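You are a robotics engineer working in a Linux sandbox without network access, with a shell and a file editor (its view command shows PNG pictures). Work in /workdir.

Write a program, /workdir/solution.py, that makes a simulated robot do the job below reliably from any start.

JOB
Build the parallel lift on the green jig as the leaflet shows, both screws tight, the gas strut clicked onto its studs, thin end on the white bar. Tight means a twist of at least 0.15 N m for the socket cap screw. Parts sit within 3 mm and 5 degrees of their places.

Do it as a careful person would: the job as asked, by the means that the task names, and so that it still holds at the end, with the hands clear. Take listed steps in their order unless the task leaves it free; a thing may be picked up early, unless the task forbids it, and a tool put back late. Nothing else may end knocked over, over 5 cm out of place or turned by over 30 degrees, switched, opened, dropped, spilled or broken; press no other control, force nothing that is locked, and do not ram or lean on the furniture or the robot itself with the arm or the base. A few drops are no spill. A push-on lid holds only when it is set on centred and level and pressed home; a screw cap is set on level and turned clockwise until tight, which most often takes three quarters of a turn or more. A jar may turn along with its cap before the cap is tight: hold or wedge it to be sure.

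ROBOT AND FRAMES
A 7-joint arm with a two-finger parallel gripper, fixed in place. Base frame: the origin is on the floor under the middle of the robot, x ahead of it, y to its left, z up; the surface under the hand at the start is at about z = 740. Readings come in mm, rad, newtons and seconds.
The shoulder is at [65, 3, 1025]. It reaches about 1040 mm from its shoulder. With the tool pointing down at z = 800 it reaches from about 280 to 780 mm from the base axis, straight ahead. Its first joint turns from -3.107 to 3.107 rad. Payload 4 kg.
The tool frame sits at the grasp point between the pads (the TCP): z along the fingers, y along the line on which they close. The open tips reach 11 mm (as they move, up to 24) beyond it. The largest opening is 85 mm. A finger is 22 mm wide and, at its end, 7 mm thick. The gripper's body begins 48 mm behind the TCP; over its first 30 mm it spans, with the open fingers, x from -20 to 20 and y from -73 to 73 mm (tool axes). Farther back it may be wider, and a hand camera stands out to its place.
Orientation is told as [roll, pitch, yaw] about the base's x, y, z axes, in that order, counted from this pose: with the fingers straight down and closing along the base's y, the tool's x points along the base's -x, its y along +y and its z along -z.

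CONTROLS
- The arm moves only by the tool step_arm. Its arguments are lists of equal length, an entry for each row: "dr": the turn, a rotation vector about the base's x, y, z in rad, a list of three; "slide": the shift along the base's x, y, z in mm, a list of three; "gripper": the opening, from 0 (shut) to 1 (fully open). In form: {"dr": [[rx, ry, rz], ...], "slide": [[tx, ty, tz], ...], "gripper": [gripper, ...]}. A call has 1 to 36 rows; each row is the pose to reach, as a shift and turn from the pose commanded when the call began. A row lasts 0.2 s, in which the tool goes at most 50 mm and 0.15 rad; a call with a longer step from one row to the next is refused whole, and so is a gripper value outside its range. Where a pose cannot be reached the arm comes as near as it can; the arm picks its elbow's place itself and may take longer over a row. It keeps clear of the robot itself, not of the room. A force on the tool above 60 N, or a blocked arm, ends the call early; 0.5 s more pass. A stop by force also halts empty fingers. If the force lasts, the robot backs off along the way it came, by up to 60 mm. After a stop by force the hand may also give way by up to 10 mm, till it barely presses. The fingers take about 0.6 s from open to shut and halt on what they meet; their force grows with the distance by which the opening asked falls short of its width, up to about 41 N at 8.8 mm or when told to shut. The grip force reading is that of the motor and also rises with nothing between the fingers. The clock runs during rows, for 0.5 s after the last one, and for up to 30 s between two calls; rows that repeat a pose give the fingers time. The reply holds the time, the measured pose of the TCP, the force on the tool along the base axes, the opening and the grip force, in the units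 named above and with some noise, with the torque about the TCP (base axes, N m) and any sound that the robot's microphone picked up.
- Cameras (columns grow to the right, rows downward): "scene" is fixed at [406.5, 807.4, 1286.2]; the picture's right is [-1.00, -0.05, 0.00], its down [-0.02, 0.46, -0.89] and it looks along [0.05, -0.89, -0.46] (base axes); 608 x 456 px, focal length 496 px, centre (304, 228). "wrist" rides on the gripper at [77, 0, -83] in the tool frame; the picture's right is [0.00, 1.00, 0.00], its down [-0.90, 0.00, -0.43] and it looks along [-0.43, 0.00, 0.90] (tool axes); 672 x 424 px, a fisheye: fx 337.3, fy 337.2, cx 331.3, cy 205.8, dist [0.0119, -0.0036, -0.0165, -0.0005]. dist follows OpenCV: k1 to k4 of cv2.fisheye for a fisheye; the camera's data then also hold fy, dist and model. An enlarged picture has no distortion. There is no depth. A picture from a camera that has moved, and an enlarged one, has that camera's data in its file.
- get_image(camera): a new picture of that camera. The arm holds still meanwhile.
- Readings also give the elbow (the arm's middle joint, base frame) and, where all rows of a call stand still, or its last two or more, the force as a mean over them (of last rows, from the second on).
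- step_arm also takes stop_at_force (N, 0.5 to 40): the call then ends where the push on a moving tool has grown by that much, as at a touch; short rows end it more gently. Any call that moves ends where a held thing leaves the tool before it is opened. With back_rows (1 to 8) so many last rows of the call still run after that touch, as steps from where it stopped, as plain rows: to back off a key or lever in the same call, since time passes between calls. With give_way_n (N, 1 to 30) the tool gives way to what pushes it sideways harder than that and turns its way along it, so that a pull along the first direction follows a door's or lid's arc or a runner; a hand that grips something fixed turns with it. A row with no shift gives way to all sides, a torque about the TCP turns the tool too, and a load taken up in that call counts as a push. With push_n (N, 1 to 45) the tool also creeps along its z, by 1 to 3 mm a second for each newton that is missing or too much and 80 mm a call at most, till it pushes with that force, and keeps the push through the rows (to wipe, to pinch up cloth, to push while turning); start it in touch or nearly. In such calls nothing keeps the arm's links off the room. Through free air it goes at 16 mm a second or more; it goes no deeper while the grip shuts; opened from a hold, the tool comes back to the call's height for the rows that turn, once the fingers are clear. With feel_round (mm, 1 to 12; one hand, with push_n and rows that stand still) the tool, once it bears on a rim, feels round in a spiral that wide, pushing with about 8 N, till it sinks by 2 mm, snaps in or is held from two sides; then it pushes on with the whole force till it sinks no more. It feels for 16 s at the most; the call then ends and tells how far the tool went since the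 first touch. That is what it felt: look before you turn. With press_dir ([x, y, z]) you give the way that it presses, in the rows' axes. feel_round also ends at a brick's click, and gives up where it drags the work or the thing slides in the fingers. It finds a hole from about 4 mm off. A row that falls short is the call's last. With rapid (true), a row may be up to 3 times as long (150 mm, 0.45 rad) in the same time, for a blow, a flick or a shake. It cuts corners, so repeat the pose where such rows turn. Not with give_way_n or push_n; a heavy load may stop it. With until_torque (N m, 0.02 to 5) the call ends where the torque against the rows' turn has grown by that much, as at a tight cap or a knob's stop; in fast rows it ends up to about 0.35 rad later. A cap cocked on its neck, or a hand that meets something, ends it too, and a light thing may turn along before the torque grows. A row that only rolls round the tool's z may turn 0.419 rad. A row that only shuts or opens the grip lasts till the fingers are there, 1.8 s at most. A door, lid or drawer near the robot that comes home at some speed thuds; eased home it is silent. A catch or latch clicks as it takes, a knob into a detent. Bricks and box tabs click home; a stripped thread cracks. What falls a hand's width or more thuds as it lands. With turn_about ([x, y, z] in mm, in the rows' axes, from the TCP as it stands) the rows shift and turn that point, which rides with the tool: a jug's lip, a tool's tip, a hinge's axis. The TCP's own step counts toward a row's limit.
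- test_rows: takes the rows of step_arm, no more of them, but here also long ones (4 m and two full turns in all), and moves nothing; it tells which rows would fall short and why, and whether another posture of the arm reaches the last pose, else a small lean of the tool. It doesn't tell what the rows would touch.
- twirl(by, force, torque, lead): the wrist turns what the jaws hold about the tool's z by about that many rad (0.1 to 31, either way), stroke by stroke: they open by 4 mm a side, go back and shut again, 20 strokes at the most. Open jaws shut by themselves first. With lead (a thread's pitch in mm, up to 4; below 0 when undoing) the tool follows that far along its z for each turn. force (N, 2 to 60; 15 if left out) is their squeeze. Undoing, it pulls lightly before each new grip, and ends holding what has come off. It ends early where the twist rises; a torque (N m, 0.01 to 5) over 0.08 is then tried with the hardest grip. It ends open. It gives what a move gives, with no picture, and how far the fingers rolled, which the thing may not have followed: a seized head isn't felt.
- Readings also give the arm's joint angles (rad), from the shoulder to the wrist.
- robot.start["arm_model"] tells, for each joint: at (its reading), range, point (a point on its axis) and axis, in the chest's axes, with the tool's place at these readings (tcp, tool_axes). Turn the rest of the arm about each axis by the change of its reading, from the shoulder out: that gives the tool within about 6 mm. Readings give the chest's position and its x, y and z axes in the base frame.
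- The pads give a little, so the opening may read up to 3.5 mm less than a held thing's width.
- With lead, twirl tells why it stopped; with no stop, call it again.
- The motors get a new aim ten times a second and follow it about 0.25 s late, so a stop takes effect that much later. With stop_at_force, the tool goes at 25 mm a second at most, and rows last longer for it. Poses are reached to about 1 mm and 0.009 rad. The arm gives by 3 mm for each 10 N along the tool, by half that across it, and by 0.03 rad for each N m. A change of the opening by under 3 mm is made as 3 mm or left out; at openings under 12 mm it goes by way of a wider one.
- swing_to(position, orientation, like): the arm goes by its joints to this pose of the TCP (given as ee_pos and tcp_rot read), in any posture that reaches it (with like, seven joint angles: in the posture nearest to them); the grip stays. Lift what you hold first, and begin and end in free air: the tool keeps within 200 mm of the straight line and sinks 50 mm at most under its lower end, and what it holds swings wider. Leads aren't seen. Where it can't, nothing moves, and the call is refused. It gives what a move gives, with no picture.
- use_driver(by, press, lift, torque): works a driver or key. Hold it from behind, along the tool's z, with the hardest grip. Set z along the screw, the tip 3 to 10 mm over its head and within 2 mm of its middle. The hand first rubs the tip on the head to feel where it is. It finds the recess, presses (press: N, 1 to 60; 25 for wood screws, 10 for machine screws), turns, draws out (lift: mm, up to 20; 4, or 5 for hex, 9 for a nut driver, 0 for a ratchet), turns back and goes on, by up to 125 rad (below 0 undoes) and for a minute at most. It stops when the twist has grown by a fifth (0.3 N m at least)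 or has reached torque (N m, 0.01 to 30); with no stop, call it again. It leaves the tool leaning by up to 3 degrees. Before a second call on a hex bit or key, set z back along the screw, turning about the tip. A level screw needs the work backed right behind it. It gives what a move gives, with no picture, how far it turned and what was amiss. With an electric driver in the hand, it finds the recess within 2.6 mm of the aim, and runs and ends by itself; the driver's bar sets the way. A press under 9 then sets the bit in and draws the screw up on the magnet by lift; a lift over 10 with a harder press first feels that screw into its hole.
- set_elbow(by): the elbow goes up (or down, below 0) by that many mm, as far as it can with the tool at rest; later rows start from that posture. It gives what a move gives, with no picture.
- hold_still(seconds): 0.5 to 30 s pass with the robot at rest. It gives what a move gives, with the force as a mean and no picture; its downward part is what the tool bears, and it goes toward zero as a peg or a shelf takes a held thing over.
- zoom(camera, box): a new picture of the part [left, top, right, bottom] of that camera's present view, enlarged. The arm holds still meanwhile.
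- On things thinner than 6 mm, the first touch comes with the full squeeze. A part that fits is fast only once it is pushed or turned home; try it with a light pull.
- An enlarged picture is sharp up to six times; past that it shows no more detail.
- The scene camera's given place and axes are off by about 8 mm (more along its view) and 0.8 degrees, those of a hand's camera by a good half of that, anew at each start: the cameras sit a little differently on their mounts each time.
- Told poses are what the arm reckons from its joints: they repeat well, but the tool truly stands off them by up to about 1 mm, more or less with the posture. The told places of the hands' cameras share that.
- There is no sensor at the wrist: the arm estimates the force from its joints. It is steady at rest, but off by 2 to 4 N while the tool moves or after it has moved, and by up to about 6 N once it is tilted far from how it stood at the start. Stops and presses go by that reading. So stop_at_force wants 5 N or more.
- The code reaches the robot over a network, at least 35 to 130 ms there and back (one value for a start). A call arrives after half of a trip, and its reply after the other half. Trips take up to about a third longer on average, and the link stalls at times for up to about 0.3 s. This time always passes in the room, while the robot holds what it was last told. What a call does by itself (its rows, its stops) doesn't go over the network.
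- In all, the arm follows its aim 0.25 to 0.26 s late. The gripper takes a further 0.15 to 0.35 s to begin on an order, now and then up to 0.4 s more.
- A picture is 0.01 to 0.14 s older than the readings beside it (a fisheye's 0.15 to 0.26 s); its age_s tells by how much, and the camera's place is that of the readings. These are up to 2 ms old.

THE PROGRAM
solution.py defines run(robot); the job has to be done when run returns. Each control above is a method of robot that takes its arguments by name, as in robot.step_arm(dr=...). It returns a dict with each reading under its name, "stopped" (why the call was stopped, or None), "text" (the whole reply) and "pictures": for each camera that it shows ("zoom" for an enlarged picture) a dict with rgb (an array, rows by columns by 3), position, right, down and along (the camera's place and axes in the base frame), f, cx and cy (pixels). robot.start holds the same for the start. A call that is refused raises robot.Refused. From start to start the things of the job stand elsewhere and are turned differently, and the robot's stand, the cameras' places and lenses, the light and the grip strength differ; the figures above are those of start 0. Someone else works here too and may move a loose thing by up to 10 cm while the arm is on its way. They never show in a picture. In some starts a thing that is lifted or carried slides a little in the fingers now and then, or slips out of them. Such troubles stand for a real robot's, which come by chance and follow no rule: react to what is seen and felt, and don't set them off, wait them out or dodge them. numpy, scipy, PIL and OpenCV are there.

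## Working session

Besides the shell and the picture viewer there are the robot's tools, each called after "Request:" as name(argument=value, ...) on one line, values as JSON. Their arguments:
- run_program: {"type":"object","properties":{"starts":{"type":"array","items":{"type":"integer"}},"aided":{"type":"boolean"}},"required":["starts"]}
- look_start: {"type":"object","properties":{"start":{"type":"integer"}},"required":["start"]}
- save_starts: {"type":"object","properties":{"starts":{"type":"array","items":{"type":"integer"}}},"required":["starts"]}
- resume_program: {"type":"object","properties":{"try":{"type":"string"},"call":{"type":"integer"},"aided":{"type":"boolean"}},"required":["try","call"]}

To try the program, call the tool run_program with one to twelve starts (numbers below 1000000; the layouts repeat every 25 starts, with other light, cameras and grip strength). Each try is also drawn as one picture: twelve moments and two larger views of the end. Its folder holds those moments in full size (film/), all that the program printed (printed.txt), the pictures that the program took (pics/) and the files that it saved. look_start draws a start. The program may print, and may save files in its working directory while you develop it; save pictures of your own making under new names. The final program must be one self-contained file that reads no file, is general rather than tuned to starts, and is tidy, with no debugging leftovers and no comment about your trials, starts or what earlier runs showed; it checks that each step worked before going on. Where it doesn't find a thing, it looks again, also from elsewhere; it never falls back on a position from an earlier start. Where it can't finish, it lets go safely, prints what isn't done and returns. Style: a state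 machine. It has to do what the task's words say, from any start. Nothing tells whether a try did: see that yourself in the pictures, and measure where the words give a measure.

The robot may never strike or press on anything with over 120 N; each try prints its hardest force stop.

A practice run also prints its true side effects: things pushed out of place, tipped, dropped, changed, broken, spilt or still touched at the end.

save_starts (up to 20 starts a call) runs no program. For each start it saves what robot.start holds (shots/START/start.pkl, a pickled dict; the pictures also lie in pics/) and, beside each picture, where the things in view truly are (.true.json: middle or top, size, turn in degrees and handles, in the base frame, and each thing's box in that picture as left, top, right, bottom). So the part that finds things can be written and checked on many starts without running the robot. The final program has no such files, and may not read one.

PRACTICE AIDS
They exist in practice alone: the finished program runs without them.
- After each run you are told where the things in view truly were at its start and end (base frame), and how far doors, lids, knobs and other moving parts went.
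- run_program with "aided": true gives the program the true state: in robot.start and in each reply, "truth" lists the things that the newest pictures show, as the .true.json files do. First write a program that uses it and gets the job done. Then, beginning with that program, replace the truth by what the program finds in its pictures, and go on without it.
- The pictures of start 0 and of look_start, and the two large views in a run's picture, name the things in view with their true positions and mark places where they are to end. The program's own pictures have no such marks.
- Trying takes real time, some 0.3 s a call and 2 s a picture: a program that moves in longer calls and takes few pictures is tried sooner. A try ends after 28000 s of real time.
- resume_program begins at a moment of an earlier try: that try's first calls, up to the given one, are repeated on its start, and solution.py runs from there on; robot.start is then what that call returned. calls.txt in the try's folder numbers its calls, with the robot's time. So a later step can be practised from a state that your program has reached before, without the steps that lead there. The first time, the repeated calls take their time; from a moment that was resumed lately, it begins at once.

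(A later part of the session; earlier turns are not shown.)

Request:
run_program(starts=[0,1,2,4,7,8,13,14,17], aided=true)

```text
start 0: the program crashed; ended at 0 s after 1 calls; force stops 0; side effects: none; picture: runs/018_start0/film.png
truly, at the start (base frame, mm): ground pivot dowel middle [428.0, 203.0, 769.0], turned -86.0 degrees; flanged bush middle [686.0, -3.0, 753.0], turned -159.0 degrees; ground pivot dowel middle [432.0, 153.0, 769.0], turned -86.0 degrees; flanged bush middle [401.0, 275.0, 753.0], turned 113.0 degrees; ground pivot dowel middle [435.0, 103.0, 769.0], turned -86.0 degrees; flanged bush middle [378.0, -45.0, 753.0], turned -4.0 degrees; ground pivot dowel middle [439.0, 53.0, 769.0], turned -86.0 degrees; flanged bush middle [419.0, -20.0, 753.0], turned 174.0 degrees; plain lift bar middle [418.0, -200.0, 750.0], turned -90.0 degrees; studded lift bar middle [696.0, 156.0, 760.0], turned 54.0 degrees; lift side plate middle [572.0, -500.0, 760.0], turned -14.0 degrees; lift side plate middle [642.0, -518.0, 760.0], turned -14.0 degrees; socket cap screw middle [380.0, -375.0, 745.0], turned 148.0 degrees; socket cap screw middle [436.0, -399.0, 745.0], turned -163.0 degrees; short gas strut middle [612.0, -373.0, 749.0], turned 0.0 degrees; pin and bush board middle [461.0, 130.0, 747.0], turned -86.0 degrees
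truly, at the end (base frame, mm): ground pivot dowel middle [428.0, 203.0, 769.0], turned -86.0 degrees; flanged bush middle [686.0, -3.0, 753.0], turned -159.0 degrees; ground pivot dowel middle [432.0, 153.0, 769.0], turned -86.0 degrees; flanged bush middle [401.0, 275.0, 753.0], turned 113.0 degrees; ground pivot dowel middle [435.0, 103.0, 769.0], turned -86.0 degrees; flanged bush middle [378.0, -45.0, 753.0], turned -4.0 degrees; ground pivot dowel middle [439.0, 53.0, 769.0], turned -86.0 degrees; flanged bush middle [419.0, -20.0, 753.0], turned 174.0 degrees; plain lift bar middle [418.0, -200.0, 750.0], turned -90.0 degrees; studded lift bar middle [696.0, 156.0, 760.0], turned 54.0 degrees; lift side plate middle [572.0, -500.0, 760.0], turned -14.0 degrees; lift side plate middle [642.0, -518.0, 760.0], turned -14.0 degrees; socket cap screw middle [380.0, -375.0, 745.0], turned 148.0 degrees; socket cap screw middle [436.0, -399.0, 745.0], turned -163.0 degrees; short gas strut middle [612.0, -373.0, 749.0], turned 0.0 degrees; pin and bush board middle [461.0, 130.0, 747.0], turned -86.0 degrees
Traceback (most recent call last):
  File "solution.py", line 303, in run
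    H.swing(cam_at(370,-.95,1180,.44)); G=[]; truth={}
    ~~~~~~~^^^^^^^^^^^^^^^^^^^^^^^^^^^
  File "solution.py", line 262, in swing
    self.note(self.robot.swing_to(position=tool[:3, 3].tolist(), orientation=angles.tolist(),
              ~~~~~~~~~~~~~~~~~~~^^^^^^^^^^^^^^^^^^^^^^^^^^^^^^^^^^^^^^^^^^^^^^^^^^^^^^^^^^^^
Refused: it found no way there; nothing moved

start 1: the program crashed; ended at 0 s after 1 calls; force stops 0; side effects: none; picture: runs/018_start1/film.png
truly, at the start (base frame, mm): ground pivot dowel middle [519.0, 307.0, 769.0], turned -92.0 degrees; flanged bush middle [783.0, 242.0, 753.0], turned 157.0 degrees; ground pivot dowel middle [517.0, 257.0, 769.0], turned -92.0 degrees; flanged bush middle [580.0, 413.0, 753.0], turned -53.0 degrees; ground pivot dowel middle [515.0, 207.0, 769.0], turned -92.0 degrees; flanged bush middle [473.0, 13.0, 753.0], turned -55.0 degrees; ground pivot dowel middle [513.0, 157.0, 769.0], turned -92.0 degrees; flanged bush middle [519.0, 49.0, 753.0], turned 106.0 degrees; plain lift bar middle [527.0, -137.0, 750.0], turned -87.0 degrees; studded lift bar middle [666.0, 246.0, 760.0], turned 85.0 degrees; lift side plate middle [637.0, -389.0, 760.0], turned -17.0 degrees; lift side plate middle [705.0, -410.0, 760.0], turned -17.0 degrees; socket cap screw middle [477.0, -352.0, 745.0], turned 159.0 degrees; socket cap screw middle [576.0, -261.0, 745.0], turned -167.0 degrees; short gas strut middle [926.0, -416.0, 749.0], turned -63.0 degrees; pin and bush board middle [544.0, 231.0, 747.0], turned -92.0 degrees
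truly, at the end (base frame, mm): ground pivot dowel middle [519.0, 307.0, 769.0], turned -92.0 degrees; flanged bush middle [783.0, 242.0, 753.0], turned 157.0 degrees; ground pivot dowel middle [517.0, 257.0, 769.0], turned -92.0 degrees; flanged bush middle [580.0, 413.0, 753.0], turned -53.0 degrees; ground pivot dowel middle [515.0, 207.0, 769.0], turned -92.0 degrees; flanged bush middle [473.0, 13.0, 753.0], turned -55.0 degrees; ground pivot dowel middle [513.0, 157.0, 769.0], turned -92.0 degrees; flanged bush middle [519.0, 49.0, 753.0], turned 106.0 degrees; plain lift bar middle [527.0, -137.0, 750.0], turned -87.0 degrees; studded lift bar middle [666.0, 246.0, 760.0], turned 85.0 degrees; lift side plate middle [637.0, -389.0, 760.0], turned -17.0 degrees; lift side plate middle [705.0, -410.0, 760.0], turned -17.0 degrees; socket cap screw middle [477.0, -352.0, 745.0], turned 159.0 degrees; socket cap screw middle [576.0, -261.0, 745.0], turned -167.0 degrees; short gas strut middle [926.0, -416.0, 749.0], turned -63.0 degrees; pin and bush board middle [544.0, 231.0, 747.0], turned -92.0 degrees
Traceback (most recent call last):
  File "solution.py", line 303, in run
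    H.swing(cam_at(370,-.95,1180,.44)); G=[]; truth={}
    ~~~~~~~^^^^^^^^^^^^^^^^^^^^^^^^^^^
  File "solution.py", line 262, in swing
    self.note(self.robot.swing_to(position=tool[:3, 3].tolist(), orientation=angles.tolist(),
              ~~~~~~~~~~~~~~~~~~~^^^^^^^^^^^^^^^^^^^^^^^^^^^^^^^^^^^^^^^^^^^^^^^^^^^^^^^^^^^^
Refused: it found no way there; nothing moved

start 2: the program crashed; ended at 0 s after 1 calls; force stops 0; side effects: none; picture: runs/018_start2/film.png
truly, at the start (base frame, mm): ground pivot dowel middle [487.0, 249.0, 769.0], turned -60.0 degrees; flanged bush middle [401.0, 364.0, 753.0], turned -65.0 degrees; ground pivot dowel middle [512.0, 205.0, 769.0], turned -60.0 degrees; flanged bush middle [634.0, 364.0, 753.0], turned 135.0 degrees; ground pivot dowel middle [537.0, 162.0, 769.0], turned -60.0 degrees; flanged bush middle [465.0, -75.0, 753.0], turned 179.0 degrees; ground pivot dowel middle [561.0, 119.0, 769.0], turned -60.0 degrees; flanged bush middle [367.0, 246.0, 753.0], turned -124.0 degrees; plain lift bar middle [407.0, -212.0, 750.0], turned -91.0 degrees; studded lift bar middle [519.0, 39.0, 760.0], turned -177.0 degrees; lift side plate middle [537.0, -423.0, 760.0], turned -22.0 degrees; lift side plate middle [604.0, -450.0, 760.0], turned -22.0 degrees; socket cap screw middle [398.0, -423.0, 745.0], turned 143.0 degrees; socket cap screw middle [371.0, -512.0, 745.0], turned -38.0 degrees; short gas strut middle [724.0, -481.0, 749.0], turned -59.0 degrees
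truly, at the end (base frame, mm): ground pivot dowel middle [487.0, 249.0, 769.0], turned -60.0 degrees; flanged bush middle [401.0, 364.0, 753.0], turned -65.0 degrees; ground pivot dowel middle [512.0, 205.0, 769.0], turned -60.0 degrees; flanged bush middle [634.0, 364.0, 753.0], turned 135.0 degrees; ground pivot dowel middle [537.0, 162.0, 769.0], turned -60.0 degrees; flanged bush middle [465.0, -75.0, 753.0], turned 179.0 degrees; ground pivot dowel middle [561.0, 119.0, 769.0], turned -60.0 degrees; flanged bush middle [367.0, 246.0, 753.0], turned -124.0 degrees; plain lift bar middle [407.0, -212.0, 750.0], turned -91.0 degrees; studded lift bar middle [519.0, 39.0, 760.0], turned -177.0 degrees; lift side plate middle [537.0, -423.0, 760.0], turned -22.0 degrees; lift side plate middle [604.0, -450.0, 760.0], turned -22.0 degrees; socket cap screw middle [398.0, -423.0, 745.0], turned 143.0 degrees; socket cap screw middle [371.0, -512.0, 745.0], turned -38.0 degrees; short gas strut middle [724.0, -481.0, 749.0], turned -59.0 degrees
Traceback (most recent call last):
  File "solution.py", line 303, in run
    H.swing(cam_at(370,-.95,1180,.44)); G=[]; truth={}
    ~~~~~~~^^^^^^^^^^^^^^^^^^^^^^^^^^^
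  File "solution.py", line 262, in swing
    self.note(self.robot.swing_to(position=tool[:3, 3].tolist(), orientation=angles.tolist(),
              ~~~~~~~~~~~~~~~~~~~^^^^^^^^^^^^^^^^^^^^^^^^^^^^^^^^^^^^^^^^^^^^^^^^^^^^^^^^^^^^
Refused: it found no way there; nothing moved

start 4: the program crashed; ended at 0 s after 1 calls; force stops 0; side effects: none; picture: runs/018_start4/film.png
truly, at the start (base frame, mm): ground pivot dowel middle [477.0, 361.0, 769.0], turned -91.0 degrees; flanged bush middle [425.0, 341.0, 750.0], turned 45.0 degrees; ground pivot dowel middle [476.0, 311.0, 769.0], turned -91.0 degrees; flanged bush middle [690.0, 486.0, 753.0], turned -127.0 degrees; ground pivot dowel middle [476.0, 261.0, 769.0], turned -91.0 degrees; flanged bush middle [420.0, 19.0, 753.0], turned 131.0 degrees; ground pivot dowel middle [475.0, 211.0, 769.0], turned -91.0 degrees; flanged bush middle [498.0, 450.0, 753.0], turned 135.0 degrees; plain lift bar middle [497.0, -127.0, 750.0], turned -85.0 degrees; studded lift bar middle [714.0, 288.0, 760.0], turned -140.0 degrees; lift side plate middle [567.0, -366.0, 760.0], turned -4.0 degrees; lift side plate middle [639.0, -370.0, 760.0], turned -4.0 degrees; socket cap screw middle [567.0, -229.0, 745.0], turned 52.0 degrees; socket cap screw middle [440.0, -223.0, 745.0], turned 154.0 degrees; short gas strut middle [836.0, -377.0, 749.0], turned 13.0 degrees; t-handle hex key middle [488.0, -459.0, 795.0], turned -88.0 degrees
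truly, at the end (base frame, mm): ground pivot dowel middle [477.0, 361.0, 769.0], turned -91.0 degrees; flanged bush middle [425.0, 341.0, 750.0], turned 45.0 degrees; ground pivot dowel middle [476.0, 311.0, 769.0], turned -91.0 degrees; flanged bush middle [690.0, 486.0, 753.0], turned -127.0 degrees; ground pivot dowel middle [476.0, 261.0, 769.0], turned -91.0 degrees; flanged bush middle [420.0, 19.0, 753.0], turned 131.0 degrees; ground pivot dowel middle [475.0, 211.0, 769.0], turned -91.0 degrees; flanged bush middle [498.0, 450.0, 753.0], turned 135.0 degrees; plain lift bar middle [497.0, -127.0, 750.0], turned -85.0 degrees; studded lift bar middle [714.0, 288.0, 760.0], turned -140.0 degrees; lift side plate middle [567.0, -366.0, 760.0], turned -4.0 degrees; lift side plate middle [639.0, -370.0, 760.0], turned -4.0 degrees; socket cap screw middle [567.0, -229.0, 745.0], turned 52.0 degrees; socket cap screw middle [440.0, -223.0, 745.0], turned 154.0 degrees; short gas strut middle [836.0, -377.0, 749.0], turned 13.0 degrees; t-handle hex key middle [488.0, -459.0, 795.0], turned -88.0 degrees
Traceback (most recent call last):
  File "solution.py", line 303, in run
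    H.swing(cam_at(370,-.95,1180,.44)); G=[]; truth={}
    ~~~~~~~^^^^^^^^^^^^^^^^^^^^^^^^^^^
  File "solution.py", line 262, in swing
    self.note(self.robot.swing_to(position=tool[:3, 3].tolist(), orientation=angles.tolist(),
              ~~~~~~~~~~~~~~~~~~~^^^^^^^^^^^^^^^^^^^^^^^^^^^^^^^^^^^^^^^^^^^^^^^^^^^^^^^^^^^^
Refused: it found no way there; nothing moved

start 7: the program crashed; ended at 0 s after 1 calls; force stops 0; side effects: none; picture: runs/018_start7/film.png
truly, at the start (base frame, mm): ground pivot dowel middle [505.0, 197.0, 769.0], turned -89.0 degrees; flanged bush middle [458.0, -40.0, 753.0], turned -27.0 degrees; ground pivot dowel middle [506.0, 147.0, 769.0], turned -89.0 degrees; flanged bush middle [468.0, 163.0, 753.0], turned -76.0 degrees; ground pivot dowel middle [507.0, 97.0, 769.0], turned -89.0 degrees; flanged bush middle [477.0, 264.0, 753.0], turned -76.0 degrees; ground pivot dowel middle [507.0, 47.0, 769.0], turned -89.0 degrees; flanged bush middle [654.0, -44.0, 753.0], turned 139.0 degrees; plain lift bar middle [468.0, -286.0, 750.0], turned -68.0 degrees; studded lift bar middle [715.0, 149.0, 760.0], turned -123.0 degrees; lift side plate middle [630.0, -567.0, 760.0], turned 1.0 degrees; lift side plate middle [702.0, -566.0, 760.0], turned 1.0 degrees; socket cap screw middle [546.0, -477.0, 745.0], turned 115.0 degrees; socket cap screw middle [483.0, -504.0, 745.0], turned -157.0 degrees; short gas strut middle [835.0, -596.0, 749.0], turned 168.0 degrees; pin and bush board middle [534.0, 122.0, 747.0], turned -89.0 degrees
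truly, at the end (base frame, mm): ground pivot dowel middle [505.0, 197.0, 769.0], turned -89.0 degrees; flanged bush middle [458.0, -40.0, 753.0], turned -27.0 degrees; ground pivot dowel middle [506.0, 147.0, 769.0], turned -89.0 degrees; flanged bush middle [468.0, 163.0, 753.0], turned -76.0 degrees; ground pivot dowel middle [507.0, 97.0, 769.0], turned -89.0 degrees; flanged bush middle [477.0, 264.0, 753.0], turned -76.0 degrees; ground pivot dowel middle [507.0, 47.0, 769.0], turned -89.0 degrees; flanged bush middle [654.0, -44.0, 753.0], turned 139.0 degrees; plain lift bar middle [468.0, -286.0, 750.0], turned -68.0 degrees; studded lift bar middle [715.0, 149.0, 760.0], turned -123.0 degrees; lift side plate middle [630.0, -567.0, 760.0], turned 1.0 degrees; lift side plate middle [702.0, -566.0, 760.0], turned 1.0 degrees; socket cap screw middle [546.0, -477.0, 745.0], turned 115.0 degrees; socket cap screw middle [483.0, -504.0, 745.0], turned -157.0 degrees; short gas strut middle [835.0, -596.0, 749.0], turned 168.0 degrees; pin and bush board middle [534.0, 122.0, 747.0], turned -89.0 degrees
Traceback (most recent call last):
  File "solution.py", line 303, in run
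    H.swing(cam_at(370,-.95,1180,.44)); G=[]; truth={}
    ~~~~~~~^^^^^^^^^^^^^^^^^^^^^^^^^^^
  File "solution.py", line 262, in swing
    self.note(self.robot.swing_to(position=tool[:3, 3].tolist(), orientation=angles.tolist(),
              ~~~~~~~~~~~~~~~~~~~^^^^^^^^^^^^^^^^^^^^^^^^^^^^^^^^^^^^^^^^^^^^^^^^^^^^^^^^^^^^
Refused: it found no way there; nothing moved

start 8: the program crashed; ended at 0 s after 1 calls; force stops 0; side effects: none; picture: runs/018_start8/film.png
truly, at the start (base frame, mm): ground pivot dowel middle [524.0, 343.0, 769.0], turned -81.0 degrees; flanged bush middle [765.0, 125.0, 753.0], turned 12.0 degrees; ground pivot dowel middle [531.0, 294.0, 769.0], turned -81.0 degrees; flanged bush middle [477.0, 74.0, 753.0], turned 118.0 degrees; ground pivot dowel middle [539.0, 244.0, 769.0], turned -81.0 degrees; flanged bush middle [588.0, 111.0, 753.0], turned 3.0 degrees; ground pivot dowel middle [546.0, 195.0, 769.0], turned -81.0 degrees; flanged bush middle [525.0, 54.0, 753.0], turned 90.0 degrees; plain lift bar middle [523.0, -127.0, 750.0], turned -83.0 degrees; studded lift bar middle [702.0, 275.0, 760.0], turned -84.0 degrees; lift side plate middle [646.0, -380.0, 760.0], turned 0.0 degrees; lift side plate middle [718.0, -381.0, 760.0], turned 0.0 degrees; socket cap screw middle [597.0, -467.0, 745.0], turned 127.0 degrees; socket cap screw middle [470.0, -298.0, 745.0], turned -54.0 degrees; short gas strut middle [969.0, -412.0, 749.0], turned -12.0 degrees; pin and bush board middle [563.0, 273.0, 747.0], turned -81.0 degrees
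truly, at the end (base frame, mm): ground pivot dowel middle [524.0, 343.0, 769.0], turned -81.0 degrees; flanged bush middle [765.0, 125.0, 753.0], turned 12.0 degrees; ground pivot dowel middle [531.0, 294.0, 769.0], turned -81.0 degrees; flanged bush middle [477.0, 74.0, 753.0], turned 118.0 degrees; ground pivot dowel middle [539.0, 244.0, 769.0], turned -81.0 degrees; flanged bush middle [588.0, 111.0, 753.0], turned 3.0 degrees; ground pivot dowel middle [546.0, 195.0, 769.0], turned -81.0 degrees; flanged bush middle [525.0, 54.0, 753.0], turned 90.0 degrees; plain lift bar middle [523.0, -127.0, 750.0], turned -83.0 degrees; studded lift bar middle [702.0, 275.0, 760.0], turned -84.0 degrees; lift side plate middle [646.0, -380.0, 760.0], turned 0.0 degrees; lift side plate middle [718.0, -381.0, 760.0], turned 0.0 degrees; socket cap screw middle [597.0, -467.0, 745.0], turned 127.0 degrees; socket cap screw middle [470.0, -298.0, 745.0], turned -54.0 degrees; short gas strut middle [969.0, -412.0, 749.0], turned -12.0 degrees; pin and bush board middle [563.0, 273.0, 747.0], turned -81.0 degrees
Traceback (most recent call last):
  File "solution.py", line 303, in run
    H.swing(cam_at(370,-.95,1180,.44)); G=[]; truth={}
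    ~~~~~~~^^^^^^^^^^^^^^^^^^^^^^^^^^^
  File "solution.py", line 262, in swing
    self.note(self.robot.swing_to(position=tool[:3, 3].tolist(), orientation=angles.tolist(),
              ~~~~~~~~~~~~~~~~~~~^^^^^^^^^^^^^^^^^^^^^^^^^^^^^^^^^^^^^^^^^^^^^^^^^^^^^^^^^^^^
Refused: it found no way there; nothing moved

start 13: the program crashed; ended at 0 s after 1 calls; force stops 0; side effects: none; picture: runs/018_start13/film.png
truly, at the start (base frame, mm): ground pivot dowel middle [314.0, 517.0, 769.0], turned -90.0 degrees; flanged bush middle [355.0, 635.0, 753.0], turned 121.0 degrees; ground pivot dowel middle [314.0, 467.0, 769.0], turned -90.0 degrees; flanged bush middle [694.0, 388.0, 753.0], turned -30.0 degrees; ground pivot dowel middle [315.0, 417.0, 769.0], turned -90.0 degrees; flanged bush middle [429.0, 559.0, 753.0], turned 102.0 degrees; ground pivot dowel middle [315.0, 367.0, 769.0], turned -90.0 degrees; flanged bush middle [587.0, 358.0, 753.0], turned 124.0 degrees; plain lift bar middle [323.0, 134.0, 750.0], turned -103.0 degrees; studded lift bar middle [475.0, 425.0, 760.0], turned -90.0 degrees; lift side plate middle [411.0, -205.0, 760.0], turned 5.0 degrees; lift side plate middle [483.0, -199.0, 760.0], turned 5.0 degrees; socket cap screw middle [600.0, -113.0, 745.0], turned -165.0 degrees; socket cap screw middle [272.0, -186.0, 745.0], turned 142.0 degrees; short gas strut middle [671.0, -266.0, 749.0], turned -106.0 degrees; pin and bush board middle [343.0, 442.0, 747.0], turned -90.0 degrees
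truly, at the end (base frame, mm): ground pivot dowel middle [314.0, 517.0, 769.0], turned -90.0 degrees; flanged bush middle [355.0, 635.0, 753.0], turned 121.0 degrees; ground pivot dowel middle [314.0, 467.0, 769.0], turned -90.0 degrees; flanged bush middle [694.0, 388.0, 753.0], turned -30.0 degrees; ground pivot dowel middle [315.0, 417.0, 769.0], turned -90.0 degrees; flanged bush middle [429.0, 559.0, 753.0], turned 102.0 degrees; ground pivot dowel middle [315.0, 367.0, 769.0], turned -90.0 degrees; flanged bush middle [587.0, 358.0, 753.0], turned 124.0 degrees; plain lift bar middle [323.0, 134.0, 750.0], turned -103.0 degrees; studded lift bar middle [475.0, 425.0, 760.0], turned -90.0 degrees; lift side plate middle [411.0, -205.0, 760.0], turned 5.0 degrees; lift side plate middle [483.0, -199.0, 760.0], turned 5.0 degrees; socket cap screw middle [600.0, -113.0, 745.0], turned -165.0 degrees; socket cap screw middle [272.0, -186.0, 745.0], turned 142.0 degrees; short gas strut middle [671.0, -266.0, 749.0], turned -106.0 degrees; pin and bush board middle [343.0, 442.0, 747.0], turned -90.0 degrees
Traceback (most recent call last):
  File "solution.py", line 303, in run
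    H.swing(cam_at(370,-.95,1180,.44)); G=[]; truth={}
    ~~~~~~~^^^^^^^^^^^^^^^^^^^^^^^^^^^
  File "solution.py", line 262, in swing
    self.note(self.robot.swing_to(position=tool[:3, 3].tolist(), orientation=angles.tolist(),
              ~~~~~~~~~~~~~~~~~~~^^^^^^^^^^^^^^^^^^^^^^^^^^^^^^^^^^^^^^^^^^^^^^^^^^^^^^^^^^^^
Refused: it found no way there; nothing moved

start 14: the program crashed; ended at 0 s after 1 calls; force stops 0; side effects: none; picture: runs/018_start14/film.png
truly, at the start (base frame, mm): ground pivot dowel middle [497.0, 376.0, 769.0], turned -85.0 degrees; flanged bush middle [553.0, 381.0, 756.0], turned -85.0 degrees; ground pivot dowel middle [502.0, 327.0, 769.0], turned -85.0 degrees; flanged bush middle [630.0, 174.0, 753.0], turned 14.0 degrees; ground pivot dowel middle [506.0, 277.0, 769.0], turned -85.0 degrees; flanged bush middle [503.0, 150.0, 753.0], turned 97.0 degrees; ground pivot dowel middle [511.0, 227.0, 769.0], turned -85.0 degrees; flanged bush middle [791.0, 291.0, 753.0], turned 47.0 degrees; plain lift bar middle [511.0, -46.0, 750.0], turned 92.0 degrees; studded lift bar middle [682.0, 349.0, 760.0], turned -85.0 degrees; lift side plate middle [623.0, -333.0, 760.0], turned -5.0 degrees; lift side plate middle [695.0, -338.0, 760.0], turned -5.0 degrees; socket cap screw middle [455.0, -235.0, 745.0], turned -109.0 degrees; socket cap screw middle [461.0, -358.0, 745.0], turned 175.0 degrees; short gas strut middle [869.0, -294.0, 749.0], turned 32.0 degrees; pin and bush board middle [532.0, 304.0, 747.0], turned -85.0 degrees
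truly, at the end (base frame, mm): ground pivot dowel middle [497.0, 376.0, 769.0], turned -85.0 degrees; flanged bush middle [553.0, 381.0, 756.0], turned -85.0 degrees; ground pivot dowel middle [502.0, 327.0, 769.0], turned -85.0 degrees; flanged bush middle [630.0, 174.0, 753.0], turned 14.0 degrees; ground pivot dowel middle [506.0, 277.0, 769.0], turned -85.0 degrees; flanged bush middle [503.0, 150.0, 753.0], turned 97.0 degrees; ground pivot dowel middle [511.0, 227.0, 769.0], turned -85.0 degrees; flanged bush middle [791.0, 291.0, 753.0], turned 47.0 degrees; plain lift bar middle [511.0, -46.0, 750.0], turned 92.0 degrees; studded lift bar middle [682.0, 349.0, 760.0], turned -85.0 degrees; lift side plate middle [623.0, -333.0, 760.0], turned -5.0 degrees; lift side plate middle [695.0, -338.0, 760.0], turned -5.0 degrees; socket cap screw middle [455.0, -235.0, 745.0], turned -109.0 degrees; socket cap screw middle [461.0, -358.0, 745.0], turned 175.0 degrees; short gas strut middle [869.0, -294.0, 749.0], turned 32.0 degrees; pin and bush board middle [532.0, 304.0, 747.0], turned -85.0 degrees
Traceback (most recent call last):
  File "solution.py", line 303, in run
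    H.swing(cam_at(370,-.95,1180,.44)); G=[]; truth={}
    ~~~~~~~^^^^^^^^^^^^^^^^^^^^^^^^^^^
  File "solution.py", line 262, in swing
    self.note(self.robot.swing_to(position=tool[:3, 3].tolist(), orientation=angles.tolist(),
              ~~~~~~~~~~~~~~~~~~~^^^^^^^^^^^^^^^^^^^^^^^^^^^^^^^^^^^^^^^^^^^^^^^^^^^^^^^^^^^^
Refused: it found no way there; nothing moved

start 17: the program crashed; ended at 0 s after 1 calls; force stops 0; side effects: none; picture: runs/018_start17/film.png
truly, at the start (base frame, mm): ground pivot dowel middle [387.0, 370.0, 769.0], turned -90.0 degrees; flanged bush middle [362.0, 82.0, 753.0], turned -93.0 degrees; ground pivot dowel middle [387.0, 320.0, 769.0], turned -90.0 degrees; flanged bush middle [623.0, 164.0, 753.0], turned 36.0 degrees; ground pivot dowel middle [387.0, 270.0, 769.0], turned -90.0 degrees; flanged bush middle [337.0, 281.0, 753.0], turned -163.0 degrees; ground pivot dowel middle [387.0, 220.0, 769.0], turned -90.0 degrees; flanged bush middle [335.0, 368.0, 753.0], turned 92.0 degrees; plain lift bar middle [372.0, -111.0, 750.0], turned -85.0 degrees; studded lift bar middle [620.0, 332.0, 760.0], turned 123.0 degrees; lift side plate middle [465.0, -377.0, 760.0], turned 2.0 degrees; lift side plate middle [537.0, -374.0, 760.0], turned 2.0 degrees; socket cap screw middle [696.0, -159.0, 745.0], turned 10.0 degrees; socket cap screw middle [491.0, -235.0, 745.0], turned 173.0 degrees; short gas strut middle [714.0, -390.0, 749.0], turned -80.0 degrees; pin and bush board middle [415.0, 295.0, 747.0], turned -90.0 degrees
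truly, at the end (base frame, mm): ground pivot dowel middle [387.0, 370.0, 769.0], turned -90.0 degrees; flanged bush middle [362.0, 82.0, 753.0], turned -93.0 degrees; ground pivot dowel middle [387.0, 320.0, 769.0], turned -90.0 degrees; flanged bush middle [623.0, 164.0, 753.0], turned 36.0 degrees; ground pivot dowel middle [387.0, 270.0, 769.0], turned -90.0 degrees; flanged bush middle [337.0, 281.0, 753.0], turned -163.0 degrees; ground pivot dowel middle [387.0, 220.0, 769.0], turned -90.0 degrees; flanged bush middle [335.0, 368.0, 753.0], turned 92.0 degrees; plain lift bar middle [372.0, -111.0, 750.0], turned -85.0 degrees; studded lift bar middle [620.0, 332.0, 760.0], turned 123.0 degrees; lift side plate middle [465.0, -377.0, 760.0], turned 2.0 degrees; lift side plate middle [537.0, -374.0, 760.0], turned 2.0 degrees; socket cap screw middle [696.0, -159.0, 745.0], turned 10.0 degrees; socket cap screw middle [491.0, -235.0, 745.0], turned 173.0 degrees; short gas strut middle [714.0, -390.0, 749.0], turned -80.0 degrees; pin and bush board middle [415.0, 295.0, 747.0], turned -90.0 degrees
Traceback (most recent call last):
  File "solution.py", line 303, in run
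    H.swing(cam_at(370,-.95,1180,.44)); G=[]; truth={}
    ~~~~~~~^^^^^^^^^^^^^^^^^^^^^^^^^^^
  File "solution.py", line 262, in swing
    self.note(self.robot.swing_to(position=tool[:3, 3].tolist(), orientation=angles.tolist(),
              ~~~~~~~~~~~~~~~~~~~^^^^^^^^^^^^^^^^^^^^^^^^^^^^^^^^^^^^^^^^^^^^^^^^^^^^^^^^^^^^
Refused: it found no way there; nothing moved
```

```bash
cd /workdir; sed -i 's/H.swing(cam_at(370,-.95,1180,.44));/H.swing(cam_at(500,0,1220,.44));/' dev/collect.py; cat src/a_geometry.py src/c_hand.py dev/collect.py > solution.py; python3 - <<'E'
import pickle,numpy as np
for i in range(20):
    s=pickle.load(open(f'/workdir/shots/{i}/start.pkl','rb')); print(i,np.round(s['ee_pos']),np.round(s['tcp_rot'],1),np.round(s['joint angles'],1))
E
```

```text
0 [ 459.  -38. 1084.] [ 0. -0. -0.] [ 2.1 -0.7  1.4  1.5  0.7  1.7  2.5]
1 [ 317.  333. 1051.] [0. 0. 0.] [ 0.9  0.3  0.   1.5 -0.   1.3  2.2]
2 [ 416. -174. 1091.] [ 0. -0.  0.] [-0.   0.2  0.6  1.5 -0.1  1.5 -2.6]
3 [ 458.   38. 1063.] [0. 0. 0.] [-0.7  0.4 -1.1  1.5  0.4  1.4  2.7]
4 [ 424. -176. 1087.] [ 0.  0. -0.] [-0.   0.2  0.6  1.5 -0.1  1.5 -2.6]
5 [ 503.  149. 1043.] [0. 0. 0.] [-0.2  0.5 -0.8  1.4  0.4  1.4  2.5]
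6 [ 343.  307. 1089.] [0. 0. 0.] [ 0.8  0.3 -0.1  1.4  0.   1.5  2.3]
7 [ 343.  306. 1061.] [0. 0. 0.] [ 0.8  0.3 -0.1  1.5  0.   1.4  2.3]
8 [ 437.  323. 1051.] [0. 0. 0.] [ 0.7  0.5 -0.   1.3  0.   1.4  2.4]
9 [ 265.  404. 1000.] [0. 0. 0.] [ 1.1  0.4 -0.   1.5  0.   1.2  2. ]
10 [ 448.  104. 1110.] [0. 0. 0.] [-0.5  0.4 -1.2  1.4  0.4  1.6  2.5]
11 [ 445.  116. 1098.] [ 0.  0. -0.] [-0.5  0.4 -1.2  1.4  0.4  1.6  2.4]
12 [ 452.   84. 1044.] [0. 0. 0.] [-0.6  0.4 -1.1  1.6  0.4  1.4  2.5]
13 [ 245.  389. 1089.] [0. 0. 0.] [1.1 0.3 0.  1.4 0.  1.5 2. ]
14 [ 451.   88. 1099.] [ 0.  0. -0.] [-0.6  0.4 -1.2  1.4  0.4  1.6  2.5]
15 [ 429. -165. 1058.] [ 0. -0.  0.] [ 0.1  0.3  0.7  1.6 -0.2  1.4 -2.5]
16 [ 344.  306. 1031.] [ 0.  0. -0.] [ 0.8  0.3 -0.1  1.6  0.   1.3  2.3]
17 [ 488.   56. 1032.] [-0.  0.  0.] [-0.6  0.5 -1.1  1.5  0.5  1.4  2.5]
18 [ 460.  -15. 1110.] [0. 0. 0.] [-0.8  0.5 -1.3  1.4  0.4  1.6  2.7]
19 [ 447.  109. 1110.] [0. 0. 0.] [ 0.1  0.2 -0.2  1.4  0.1  1.5  2.8]
```

Request:
run_program(starts=[13], aided=true)

```text
start 13: the program ran to its end; ended at 88 s after 53 calls; force stops 0; side effects: none; picture: runs/019_start13/film.png
truly, at the start (base frame, mm): ground pivot dowel middle [314.0, 517.0, 769.0], turned -90.0 degrees; flanged bush middle [355.0, 635.0, 753.0], turned 121.0 degrees; ground pivot dowel middle [314.0, 467.0, 769.0], turned -90.0 degrees; flanged bush middle [694.0, 388.0, 753.0], turned -30.0 degrees; ground pivot dowel middle [315.0, 417.0, 769.0], turned -90.0 degrees; flanged bush middle [429.0, 559.0, 753.0], turned 102.0 degrees; ground pivot dowel middle [315.0, 367.0, 769.0], turned -90.0 degrees; flanged bush middle [587.0, 358.0, 753.0], turned 124.0 degrees; plain lift bar middle [323.0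, 134.0, 750.0], turned -103.0 degrees; studded lift bar middle [475.0, 425.0, 760.0], turned -90.0 degrees; lift side plate middle [411.0, -205.0, 760.0], turned 5.0 degrees; lift side plate middle [483.0, -199.0, 760.0], turned 5.0 degrees; socket cap screw middle [600.0, -113.0, 745.0], turned -165.0 degrees; socket cap screw middle [272.0, -186.0, 745.0], turned 142.0 degrees; short gas strut middle [671.0, -266.0, 749.0], turned -106.0 degrees; pin and bush board middle [343.0, 442.0, 747.0], turned -90.0 degrees
truly, at the end (base frame, mm): ground pivot dowel middle [314.0, 517.0, 769.0], turned -90.0 degrees; flanged bush middle [355.0, 635.0, 753.0], turned 121.0 degrees; ground pivot dowel middle [314.0, 467.0, 769.0], turned -90.0 degrees; flanged bush middle [694.0, 388.0, 753.0], turned -30.0 degrees; ground pivot dowel middle [315.0, 417.0, 769.0], turned -90.0 degrees; flanged bush middle [429.0, 559.0, 753.0], turned 102.0 degrees; ground pivot dowel middle [315.0, 367.0, 769.0], turned -90.0 degrees; flanged bush middle [587.0, 358.0, 753.0], turned 124.0 degrees; plain lift bar middle [323.0, 134.0, 750.0], turned -103.0 degrees; studded lift bar middle [475.0, 425.0, 760.0], turned -90.0 degrees; lift side plate middle [411.0, -205.0, 760.0], turned 5.0 degrees; lift side plate middle [483.0, -199.0, 760.0], turned 5.0 degrees; socket cap screw middle [600.0, -113.0, 745.0], turned -165.0 degrees; short gas strut middle [671.0, -266.0, 749.0], turned -106.0 degrees; pin and bush board middle [343.0, 442.0, 747.0], turned -90.0 degrees
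```

Request:
run_program(starts=[0,1,2,4,8,14,17], aided=true)

```text
start 0: the program ran to its end; ended at 89 s after 55 calls; force stops 0; side effects: none; picture: runs/020_start0/film.png
truly, at the start (base frame, mm): ground pivot dowel middle [428.0, 203.0, 769.0], turned -86.0 degrees; flanged bush middle [686.0, -3.0, 753.0], turned -159.0 degrees; ground pivot dowel middle [432.0, 153.0, 769.0], turned -86.0 degrees; flanged bush middle [401.0, 275.0, 753.0], turned 113.0 degrees; ground pivot dowel middle [435.0, 103.0, 769.0], turned -86.0 degrees; flanged bush middle [378.0, -45.0, 753.0], turned -4.0 degrees; ground pivot dowel middle [439.0, 53.0, 769.0], turned -86.0 degrees; flanged bush middle [419.0, -20.0, 753.0], turned 174.0 degrees; plain lift bar middle [418.0, -200.0, 750.0], turned -90.0 degrees; studded lift bar middle [696.0, 156.0, 760.0], turned 54.0 degrees; lift side plate middle [572.0, -500.0, 760.0], turned -14.0 degrees; lift side plate middle [642.0, -518.0, 760.0], turned -14.0 degrees; socket cap screw middle [380.0, -375.0, 745.0], turned 148.0 degrees; socket cap screw middle [436.0, -399.0, 745.0], turned -163.0 degrees; short gas strut middle [612.0, -373.0, 749.0], turned 0.0 degrees; pin and bush board middle [461.0, 130.0, 747.0], turned -86.0 degrees
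truly, at the end (base frame, mm): ground pivot dowel middle [428.0, 203.0, 769.0], turned -86.0 degrees; flanged bush middle [686.0, -3.0, 753.0], turned -159.0 degrees; ground pivot dowel middle [432.0, 153.0, 769.0], turned -86.0 degrees; flanged bush middle [401.0, 275.0, 753.0], turned 113.0 degrees; ground pivot dowel middle [435.0, 103.0, 769.0], turned -86.0 degrees; flanged bush middle [378.0, -45.0, 753.0], turned -4.0 degrees; ground pivot dowel middle [439.0, 53.0, 769.0], turned -86.0 degrees; flanged bush middle [419.0, -20.0, 753.0], turned 174.0 degrees; plain lift bar middle [418.0, -200.0, 750.0], turned -90.0 degrees; studded lift bar middle [696.0, 156.0, 760.0], turned 54.0 degrees; lift side plate middle [572.0, -500.0, 760.0], turned -14.0 degrees; lift side plate middle [642.0, -518.0, 760.0], turned -14.0 degrees; socket cap screw middle [436.0, -399.0, 745.0], turned -163.0 degrees; short gas strut middle [612.0, -373.0, 749.0], turned 0.0 degrees; pin and bush board middle [461.0, 130.0, 747.0], turned -86.0 degrees

start 1: the program ran to its end; ended at 94 s after 57 calls; force stops 0; side effects: none; picture: runs/020_start1/film.png
truly, at the start (base frame, mm): ground pivot dowel middle [519.0, 307.0, 769.0], turned -92.0 degrees; flanged bush middle [783.0, 242.0, 753.0], turned 157.0 degrees; ground pivot dowel middle [517.0, 257.0, 769.0], turned -92.0 degrees; flanged bush middle [580.0, 413.0, 753.0], turned -53.0 degrees; ground pivot dowel middle [515.0, 207.0, 769.0], turned -92.0 degrees; flanged bush middle [473.0, 13.0, 753.0], turned -55.0 degrees; ground pivot dowel middle [513.0, 157.0, 769.0], turned -92.0 degrees; flanged bush middle [519.0, 49.0, 753.0], turned 106.0 degrees; plain lift bar middle [527.0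, -137.0, 750.0], turned -87.0 degrees; studded lift bar middle [666.0, 246.0, 760.0], turned 85.0 degrees; lift side plate middle [637.0, -389.0, 760.0], turned -17.0 degrees; lift side plate middle [705.0, -410.0, 760.0], turned -17.0 degrees; socket cap screw middle [477.0, -352.0, 745.0], turned 159.0 degrees; socket cap screw middle [576.0, -261.0, 745.0], turned -167.0 degrees; short gas strut middle [926.0, -416.0, 749.0], turned -63.0 degrees; pin and bush board middle [544.0, 231.0, 747.0], turned -92.0 degrees
truly, at the end (base frame, mm): ground pivot dowel middle [519.0, 307.0, 769.0], turned -92.0 degrees; flanged bush middle [783.0, 242.0, 753.0], turned 157.0 degrees; ground pivot dowel middle [517.0, 257.0, 769.0], turned -92.0 degrees; flanged bush middle [580.0, 413.0, 753.0], turned -53.0 degrees; ground pivot dowel middle [515.0, 207.0, 769.0], turned -92.0 degrees; flanged bush middle [473.0, 13.0, 753.0], turned -55.0 degrees; ground pivot dowel middle [513.0, 157.0, 769.0], turned -92.0 degrees; flanged bush middle [519.0, 49.0, 753.0], turned 106.0 degrees; plain lift bar middle [527.0, -137.0, 750.0], turned -87.0 degrees; studded lift bar middle [666.0, 246.0, 760.0], turned 85.0 degrees; lift side plate middle [637.0, -389.0, 760.0], turned -17.0 degrees; lift side plate middle [705.0, -410.0, 760.0], turned -17.0 degrees; socket cap screw middle [477.0, -352.0, 745.0], turned 159.0 degrees; socket cap screw middle [576.0, -261.0, 745.0], turned -167.0 degrees; short gas strut middle [926.0, -416.0, 749.0], turned -63.0 degrees; pin and bush board middle [544.0, 231.0, 747.0], turned -92.0 degrees

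start 2: the program ran to its end; ended at 90 s after 55 calls; force stops 0; side effects: none; picture: runs/020_start2/film.png
truly, at the start (base frame, mm): ground pivot dowel middle [487.0, 249.0, 769.0], turned -60.0 degrees; flanged bush middle [401.0, 364.0, 753.0], turned -65.0 degrees; ground pivot dowel middle [512.0, 205.0, 769.0], turned -60.0 degrees; flanged bush middle [634.0, 364.0, 753.0], turned 135.0 degrees; ground pivot dowel middle [537.0, 162.0, 769.0], turned -60.0 degrees; flanged bush middle [465.0, -75.0, 753.0], turned 179.0 degrees; ground pivot dowel middle [561.0, 119.0, 769.0], turned -60.0 degrees; flanged bush middle [367.0, 246.0, 753.0], turned -124.0 degrees; plain lift bar middle [407.0, -212.0, 750.0], turned -91.0 degrees; studded lift bar middle [519.0, 39.0, 760.0], turned -177.0 degrees; lift side plate middle [537.0, -423.0, 760.0], turned -22.0 degrees; lift side plate middle [604.0, -450.0, 760.0], turned -22.0 degrees; socket cap screw middle [398.0, -423.0, 745.0], turned 143.0 degrees; socket cap screw middle [371.0, -512.0, 745.0], turned -38.0 degrees; short gas strut middle [724.0, -481.0, 749.0], turned -59.0 degrees
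truly, at the end (base frame, mm): ground pivot dowel middle [487.0, 249.0, 769.0], turned -60.0 degrees; flanged bush middle [401.0, 364.0, 753.0], turned -65.0 degrees; ground pivot dowel middle [512.0, 205.0, 769.0], turned -60.0 degrees; flanged bush middle [634.0, 364.0, 753.0], turned 135.0 degrees; ground pivot dowel middle [537.0, 162.0, 769.0], turned -60.0 degrees; flanged bush middle [465.0, -75.0, 753.0], turned 179.0 degrees; ground pivot dowel middle [561.0, 119.0, 769.0], turned -60.0 degrees; flanged bush middle [367.0, 246.0, 753.0], turned -124.0 degrees; plain lift bar middle [407.0, -212.0, 750.0], turned -91.0 degrees; studded lift bar middle [519.0, 39.0, 760.0], turned -177.0 degrees; lift side plate middle [537.0, -423.0, 760.0], turned -22.0 degrees; lift side plate middle [604.0, -450.0, 760.0], turned -22.0 degrees; socket cap screw middle [398.0, -423.0, 745.0], turned 143.0 degrees; socket cap screw middle [371.0, -512.0, 745.0], turned -38.0 degrees; short gas strut middle [724.0, -481.0, 749.0], turned -59.0 degrees; pin and bush board middle [549.0, 198.0, 747.0], turned -60.0 degrees

start 4: the program ran to its end; ended at 94 s after 56 calls; force stops 0; side effects: none; picture: runs/020_start4/film.png
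truly, at the start (base frame, mm): ground pivot dowel middle [477.0, 361.0, 769.0], turned -91.0 degrees; flanged bush middle [425.0, 341.0, 750.0], turned 45.0 degrees; ground pivot dowel middle [476.0, 311.0, 769.0], turned -91.0 degrees; flanged bush middle [690.0, 486.0, 753.0], turned -127.0 degrees; ground pivot dowel middle [476.0, 261.0, 769.0], turned -91.0 degrees; flanged bush middle [420.0, 19.0, 753.0], turned 131.0 degrees; ground pivot dowel middle [475.0, 211.0, 769.0], turned -91.0 degrees; flanged bush middle [498.0, 450.0, 753.0], turned 135.0 degrees; plain lift bar middle [497.0, -127.0, 750.0], turned -85.0 degrees; studded lift bar middle [714.0, 288.0, 760.0], turned -140.0 degrees; lift side plate middle [567.0, -366.0, 760.0], turned -4.0 degrees; lift side plate middle [639.0, -370.0, 760.0], turned -4.0 degrees; socket cap screw middle [567.0, -229.0, 745.0], turned 52.0 degrees; socket cap screw middle [440.0, -223.0, 745.0], turned 154.0 degrees; short gas strut middle [836.0, -377.0, 749.0], turned 13.0 degrees; t-handle hex key middle [488.0, -459.0, 795.0], turned -88.0 degrees
truly, at the end (base frame, mm): ground pivot dowel middle [477.0, 361.0, 769.0], turned -91.0 degrees; flanged bush middle [425.0, 341.0, 750.0], turned 45.0 degrees; ground pivot dowel middle [476.0, 311.0, 769.0], turned -91.0 degrees; flanged bush middle [690.0, 486.0, 753.0], turned -127.0 degrees; ground pivot dowel middle [476.0, 261.0, 769.0], turned -91.0 degrees; flanged bush middle [420.0, 19.0, 753.0], turned 131.0 degrees; ground pivot dowel middle [475.0, 211.0, 769.0], turned -91.0 degrees; flanged bush middle [498.0, 450.0, 753.0], turned 135.0 degrees; plain lift bar middle [497.0, -127.0, 750.0], turned -85.0 degrees; studded lift bar middle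 [714.0, 288.0, 760.0], turned -140.0 degrees; lift side plate middle [567.0, -366.0, 760.0], turned -4.0 degrees; lift side plate middle [639.0, -370.0, 760.0], turned -4.0 degrees; socket cap screw middle [567.0, -229.0, 745.0], turned 52.0 degrees; socket cap screw middle [440.0, -223.0, 745.0], turned 154.0 degrees; short gas strut middle [836.0, -377.0, 749.0], turned 13.0 degrees; pin and bush board middle [504.0, 285.0, 747.0], turned -91.0 degrees
the arm did not get where it was sent: None mid

start 8: the program ran to its end; ended at 95 s after 57 calls; force stops 0; side effects: none; picture: runs/020_start8/film.png
truly, at the start (base frame, mm): ground pivot dowel middle [524.0, 343.0, 769.0], turned -81.0 degrees; flanged bush middle [765.0, 125.0, 753.0], turned 12.0 degrees; ground pivot dowel middle [531.0, 294.0, 769.0], turned -81.0 degrees; flanged bush middle [477.0, 74.0, 753.0], turned 118.0 degrees; ground pivot dowel middle [539.0, 244.0, 769.0], turned -81.0 degrees; flanged bush middle [588.0, 111.0, 753.0], turned 3.0 degrees; ground pivot dowel middle [546.0, 195.0, 769.0], turned -81.0 degrees; flanged bush middle [525.0, 54.0, 753.0], turned 90.0 degrees; plain lift bar middle [523.0, -127.0, 750.0], turned -83.0 degrees; studded lift bar middle [702.0, 275.0, 760.0], turned -84.0 degrees; lift side plate middle [646.0, -380.0, 760.0], turned 0.0 degrees; lift side plate middle [718.0, -381.0, 760.0], turned 0.0 degrees; socket cap screw middle [597.0, -467.0, 745.0], turned 127.0 degrees; socket cap screw middle [470.0, -298.0, 745.0], turned -54.0 degrees; short gas strut middle [969.0, -412.0, 749.0], turned -12.0 degrees; pin and bush board middle [563.0, 273.0, 747.0], turned -81.0 degrees
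truly, at the end (base frame, mm): ground pivot dowel middle [524.0, 343.0, 769.0], turned -81.0 degrees; flanged bush middle [765.0, 125.0, 753.0], turned 12.0 degrees; ground pivot dowel middle [531.0, 294.0, 769.0], turned -81.0 degrees; flanged bush middle [477.0, 74.0, 753.0], turned 118.0 degrees; ground pivot dowel middle [539.0, 244.0, 769.0], turned -81.0 degrees; flanged bush middle [588.0, 111.0, 753.0], turned 3.0 degrees; ground pivot dowel middle [546.0, 195.0, 769.0], turned -81.0 degrees; flanged bush middle [525.0, 54.0, 753.0], turned 90.0 degrees; plain lift bar middle [523.0, -127.0, 750.0], turned -83.0 degrees; studded lift bar middle [702.0, 275.0, 760.0], turned -84.0 degrees; lift side plate middle [646.0, -380.0, 760.0], turned 0.0 degrees; lift side plate middle [718.0, -381.0, 760.0], turned 0.0 degrees; socket cap screw middle [597.0, -467.0, 745.0], turned 127.0 degrees; socket cap screw middle [470.0, -298.0, 745.0], turned -54.0 degrees; short gas strut middle [969.0, -412.0, 749.0], turned -12.0 degrees; pin and bush board middle [563.0, 273.0, 747.0], turned -81.0 degrees

start 14: the program ran to its end; ended at 100 s after 57 calls; force stops 0; side effects: none; picture: runs/020_start14/film.png
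truly, at the start (base frame, mm): ground pivot dowel middle [497.0, 376.0, 769.0], turned -85.0 degrees; flanged bush middle [553.0, 381.0, 756.0], turned -85.0 degrees; ground pivot dowel middle [502.0, 327.0, 769.0], turned -85.0 degrees; flanged bush middle [630.0, 174.0, 753.0], turned 14.0 degrees; ground pivot dowel middle [506.0, 277.0, 769.0], turned -85.0 degrees; flanged bush middle [503.0, 150.0, 753.0], turned 97.0 degrees; ground pivot dowel middle [511.0, 227.0, 769.0], turned -85.0 degrees; flanged bush middle [791.0, 291.0, 753.0], turned 47.0 degrees; plain lift bar middle [511.0, -46.0, 750.0], turned 92.0 degrees; studded lift bar middle [682.0, 349.0, 760.0], turned -85.0 degrees; lift side plate middle [623.0, -333.0, 760.0], turned -5.0 degrees; lift side plate middle [695.0, -338.0, 760.0], turned -5.0 degrees; socket cap screw middle [455.0, -235.0, 745.0], turned -109.0 degrees; socket cap screw middle [461.0, -358.0, 745.0], turned 175.0 degrees; short gas strut middle [869.0, -294.0, 749.0], turned 32.0 degrees; pin and bush board middle [532.0, 304.0, 747.0], turned -85.0 degrees
truly, at the end (base frame, mm): ground pivot dowel middle [497.0, 376.0, 769.0], turned -85.0 degrees; flanged bush middle [553.0, 381.0, 756.0], turned -85.0 degrees; ground pivot dowel middle [502.0, 327.0, 769.0], turned -85.0 degrees; flanged bush middle [630.0, 174.0, 753.0], turned 14.0 degrees; ground pivot dowel middle [506.0, 277.0, 769.0], turned -85.0 degrees; flanged bush middle [503.0, 150.0, 753.0], turned 97.0 degrees; ground pivot dowel middle [511.0, 227.0, 769.0], turned -85.0 degrees; flanged bush middle [791.0, 291.0, 753.0], turned 47.0 degrees; plain lift bar middle [511.0, -46.0, 750.0], turned 92.0 degrees; studded lift bar middle [682.0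, 349.0, 760.0], turned -85.0 degrees; lift side plate middle [623.0, -333.0, 760.0], turned -5.0 degrees; lift side plate middle [695.0, -338.0, 760.0], turned -5.0 degrees; socket cap screw middle [455.0, -235.0, 745.0], turned -109.0 degrees; socket cap screw middle [461.0, -358.0, 745.0], turned 175.0 degrees; short gas strut middle [869.0, -294.0, 749.0], turned 32.0 degrees; pin and bush board middle [532.0, 304.0, 747.0], turned -85.0 degrees

start 17: the program crashed; ended at 12 s after 4 calls; force stops 0; side effects: none; picture: runs/020_start17/film.png
truly, at the start (base frame, mm): ground pivot dowel middle [387.0, 370.0, 769.0], turned -90.0 degrees; flanged bush middle [362.0, 82.0, 753.0], turned -93.0 degrees; ground pivot dowel middle [387.0, 320.0, 769.0], turned -90.0 degrees; flanged bush middle [623.0, 164.0, 753.0], turned 36.0 degrees; ground pivot dowel middle [387.0, 270.0, 769.0], turned -90.0 degrees; flanged bush middle [337.0, 281.0, 753.0], turned -163.0 degrees; ground pivot dowel middle [387.0, 220.0, 769.0], turned -90.0 degrees; flanged bush middle [335.0, 368.0, 753.0], turned 92.0 degrees; plain lift bar middle [372.0, -111.0, 750.0], turned -85.0 degrees; studded lift bar middle [620.0, 332.0, 760.0], turned 123.0 degrees; lift side plate middle [465.0, -377.0, 760.0], turned 2.0 degrees; lift side plate middle [537.0, -374.0, 760.0], turned 2.0 degrees; socket cap screw middle [696.0, -159.0, 745.0], turned 10.0 degrees; socket cap screw middle [491.0, -235.0, 745.0], turned 173.0 degrees; short gas strut middle [714.0, -390.0, 749.0], turned -80.0 degrees; pin and bush board middle [415.0, 295.0, 747.0], turned -90.0 degrees
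truly, at the end (base frame, mm): ground pivot dowel middle [387.0, 370.0, 769.0], turned -90.0 degrees; flanged bush middle [362.0, 82.0, 753.0], turned -93.0 degrees; ground pivot dowel middle [387.0, 320.0, 769.0], turned -90.0 degrees; flanged bush middle [623.0, 164.0, 753.0], turned 36.0 degrees; ground pivot dowel middle [387.0, 270.0, 769.0], turned -90.0 degrees; flanged bush middle [337.0, 281.0, 753.0], turned -163.0 degrees; ground pivot dowel middle [387.0, 220.0, 769.0], turned -90.0 degrees; flanged bush middle [335.0, 368.0, 753.0], turned 92.0 degrees; plain lift bar middle [372.0, -111.0, 750.0], turned -85.0 degrees; studded lift bar middle [620.0, 332.0, 760.0], turned 123.0 degrees; lift side plate middle [465.0, -377.0, 760.0], turned 2.0 degrees; lift side plate middle [537.0, -374.0, 760.0], turned 2.0 degrees; socket cap screw middle [696.0, -159.0, 745.0], turned 10.0 degrees; socket cap screw middle [491.0, -235.0, 745.0], turned 173.0 degrees; short gas strut middle [714.0, -390.0, 749.0], turned -80.0 degrees; t-handle hex key middle [387.0, -439.0, 795.0], turned -89.0 degrees
Traceback (most recent call last):
  File "solution.py", line 305, in run
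    H.go(cam_at(r,az,1180,pi)); p=shot('survey',[166,5,496,335])
    ~~~~^^^^^^^^^^^^^^^^^^^^^^
  File "solution.py", line 237, in go
    raise Trouble("the arm did not get where it was sent: %s" % self.reply["stopped"])
<run_path>.Trouble: the arm did not get where it was sent: None
```

```bash
cd /workdir; cat > dev/data.py <<'E'
import pickle,glob,cv2,numpy as np
def load(run):
    d=pickle.load(open(f'/workdir/runs/{run}/data.pkl','rb'))
    for e in d: e['pic']['rgb']=cv2.imdecode(e['pic'].pop('png'),1)
    return d
def sheet(ims,out='/tmp/a.png',cols=5,size=320):
    ims=[cv2.resize(i,(size,int(size*i.shape[0]/i.shape[1])),interpolation=cv2.INTER_AREA) for i in ims]
    h=max(i.shape[0] for i in ims); rows=-(-len(ims)//cols); M=np.zeros((rows*h,cols*size,3),np.uint8)
    for k,i in enumerate(ims): M[k//cols*h:k//cols*h+i.shape[0],k%cols*size:k%cols*size+size]=i
    cv2.imwrite(out,M[...,::-1])
E
cd dev; python3 -c "
from data import *
d=load('019_start13'); print([e['tag'] for e in d]); sheet([e['pic']['rgb'] for e in d],cols=6,size=280)"
```

```text
['survey', 'survey', 'survey', 'survey', 'survey', 'survey', 'survey', 'survey', 'survey', 'jig', 'cal', 'cal', 'cal', 'cal', 'cal', 'mid', 'mid', 'small', 'bar', 'small', 'dowel', 'small', 'bar', 'dowel', 'small', 'small']
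```

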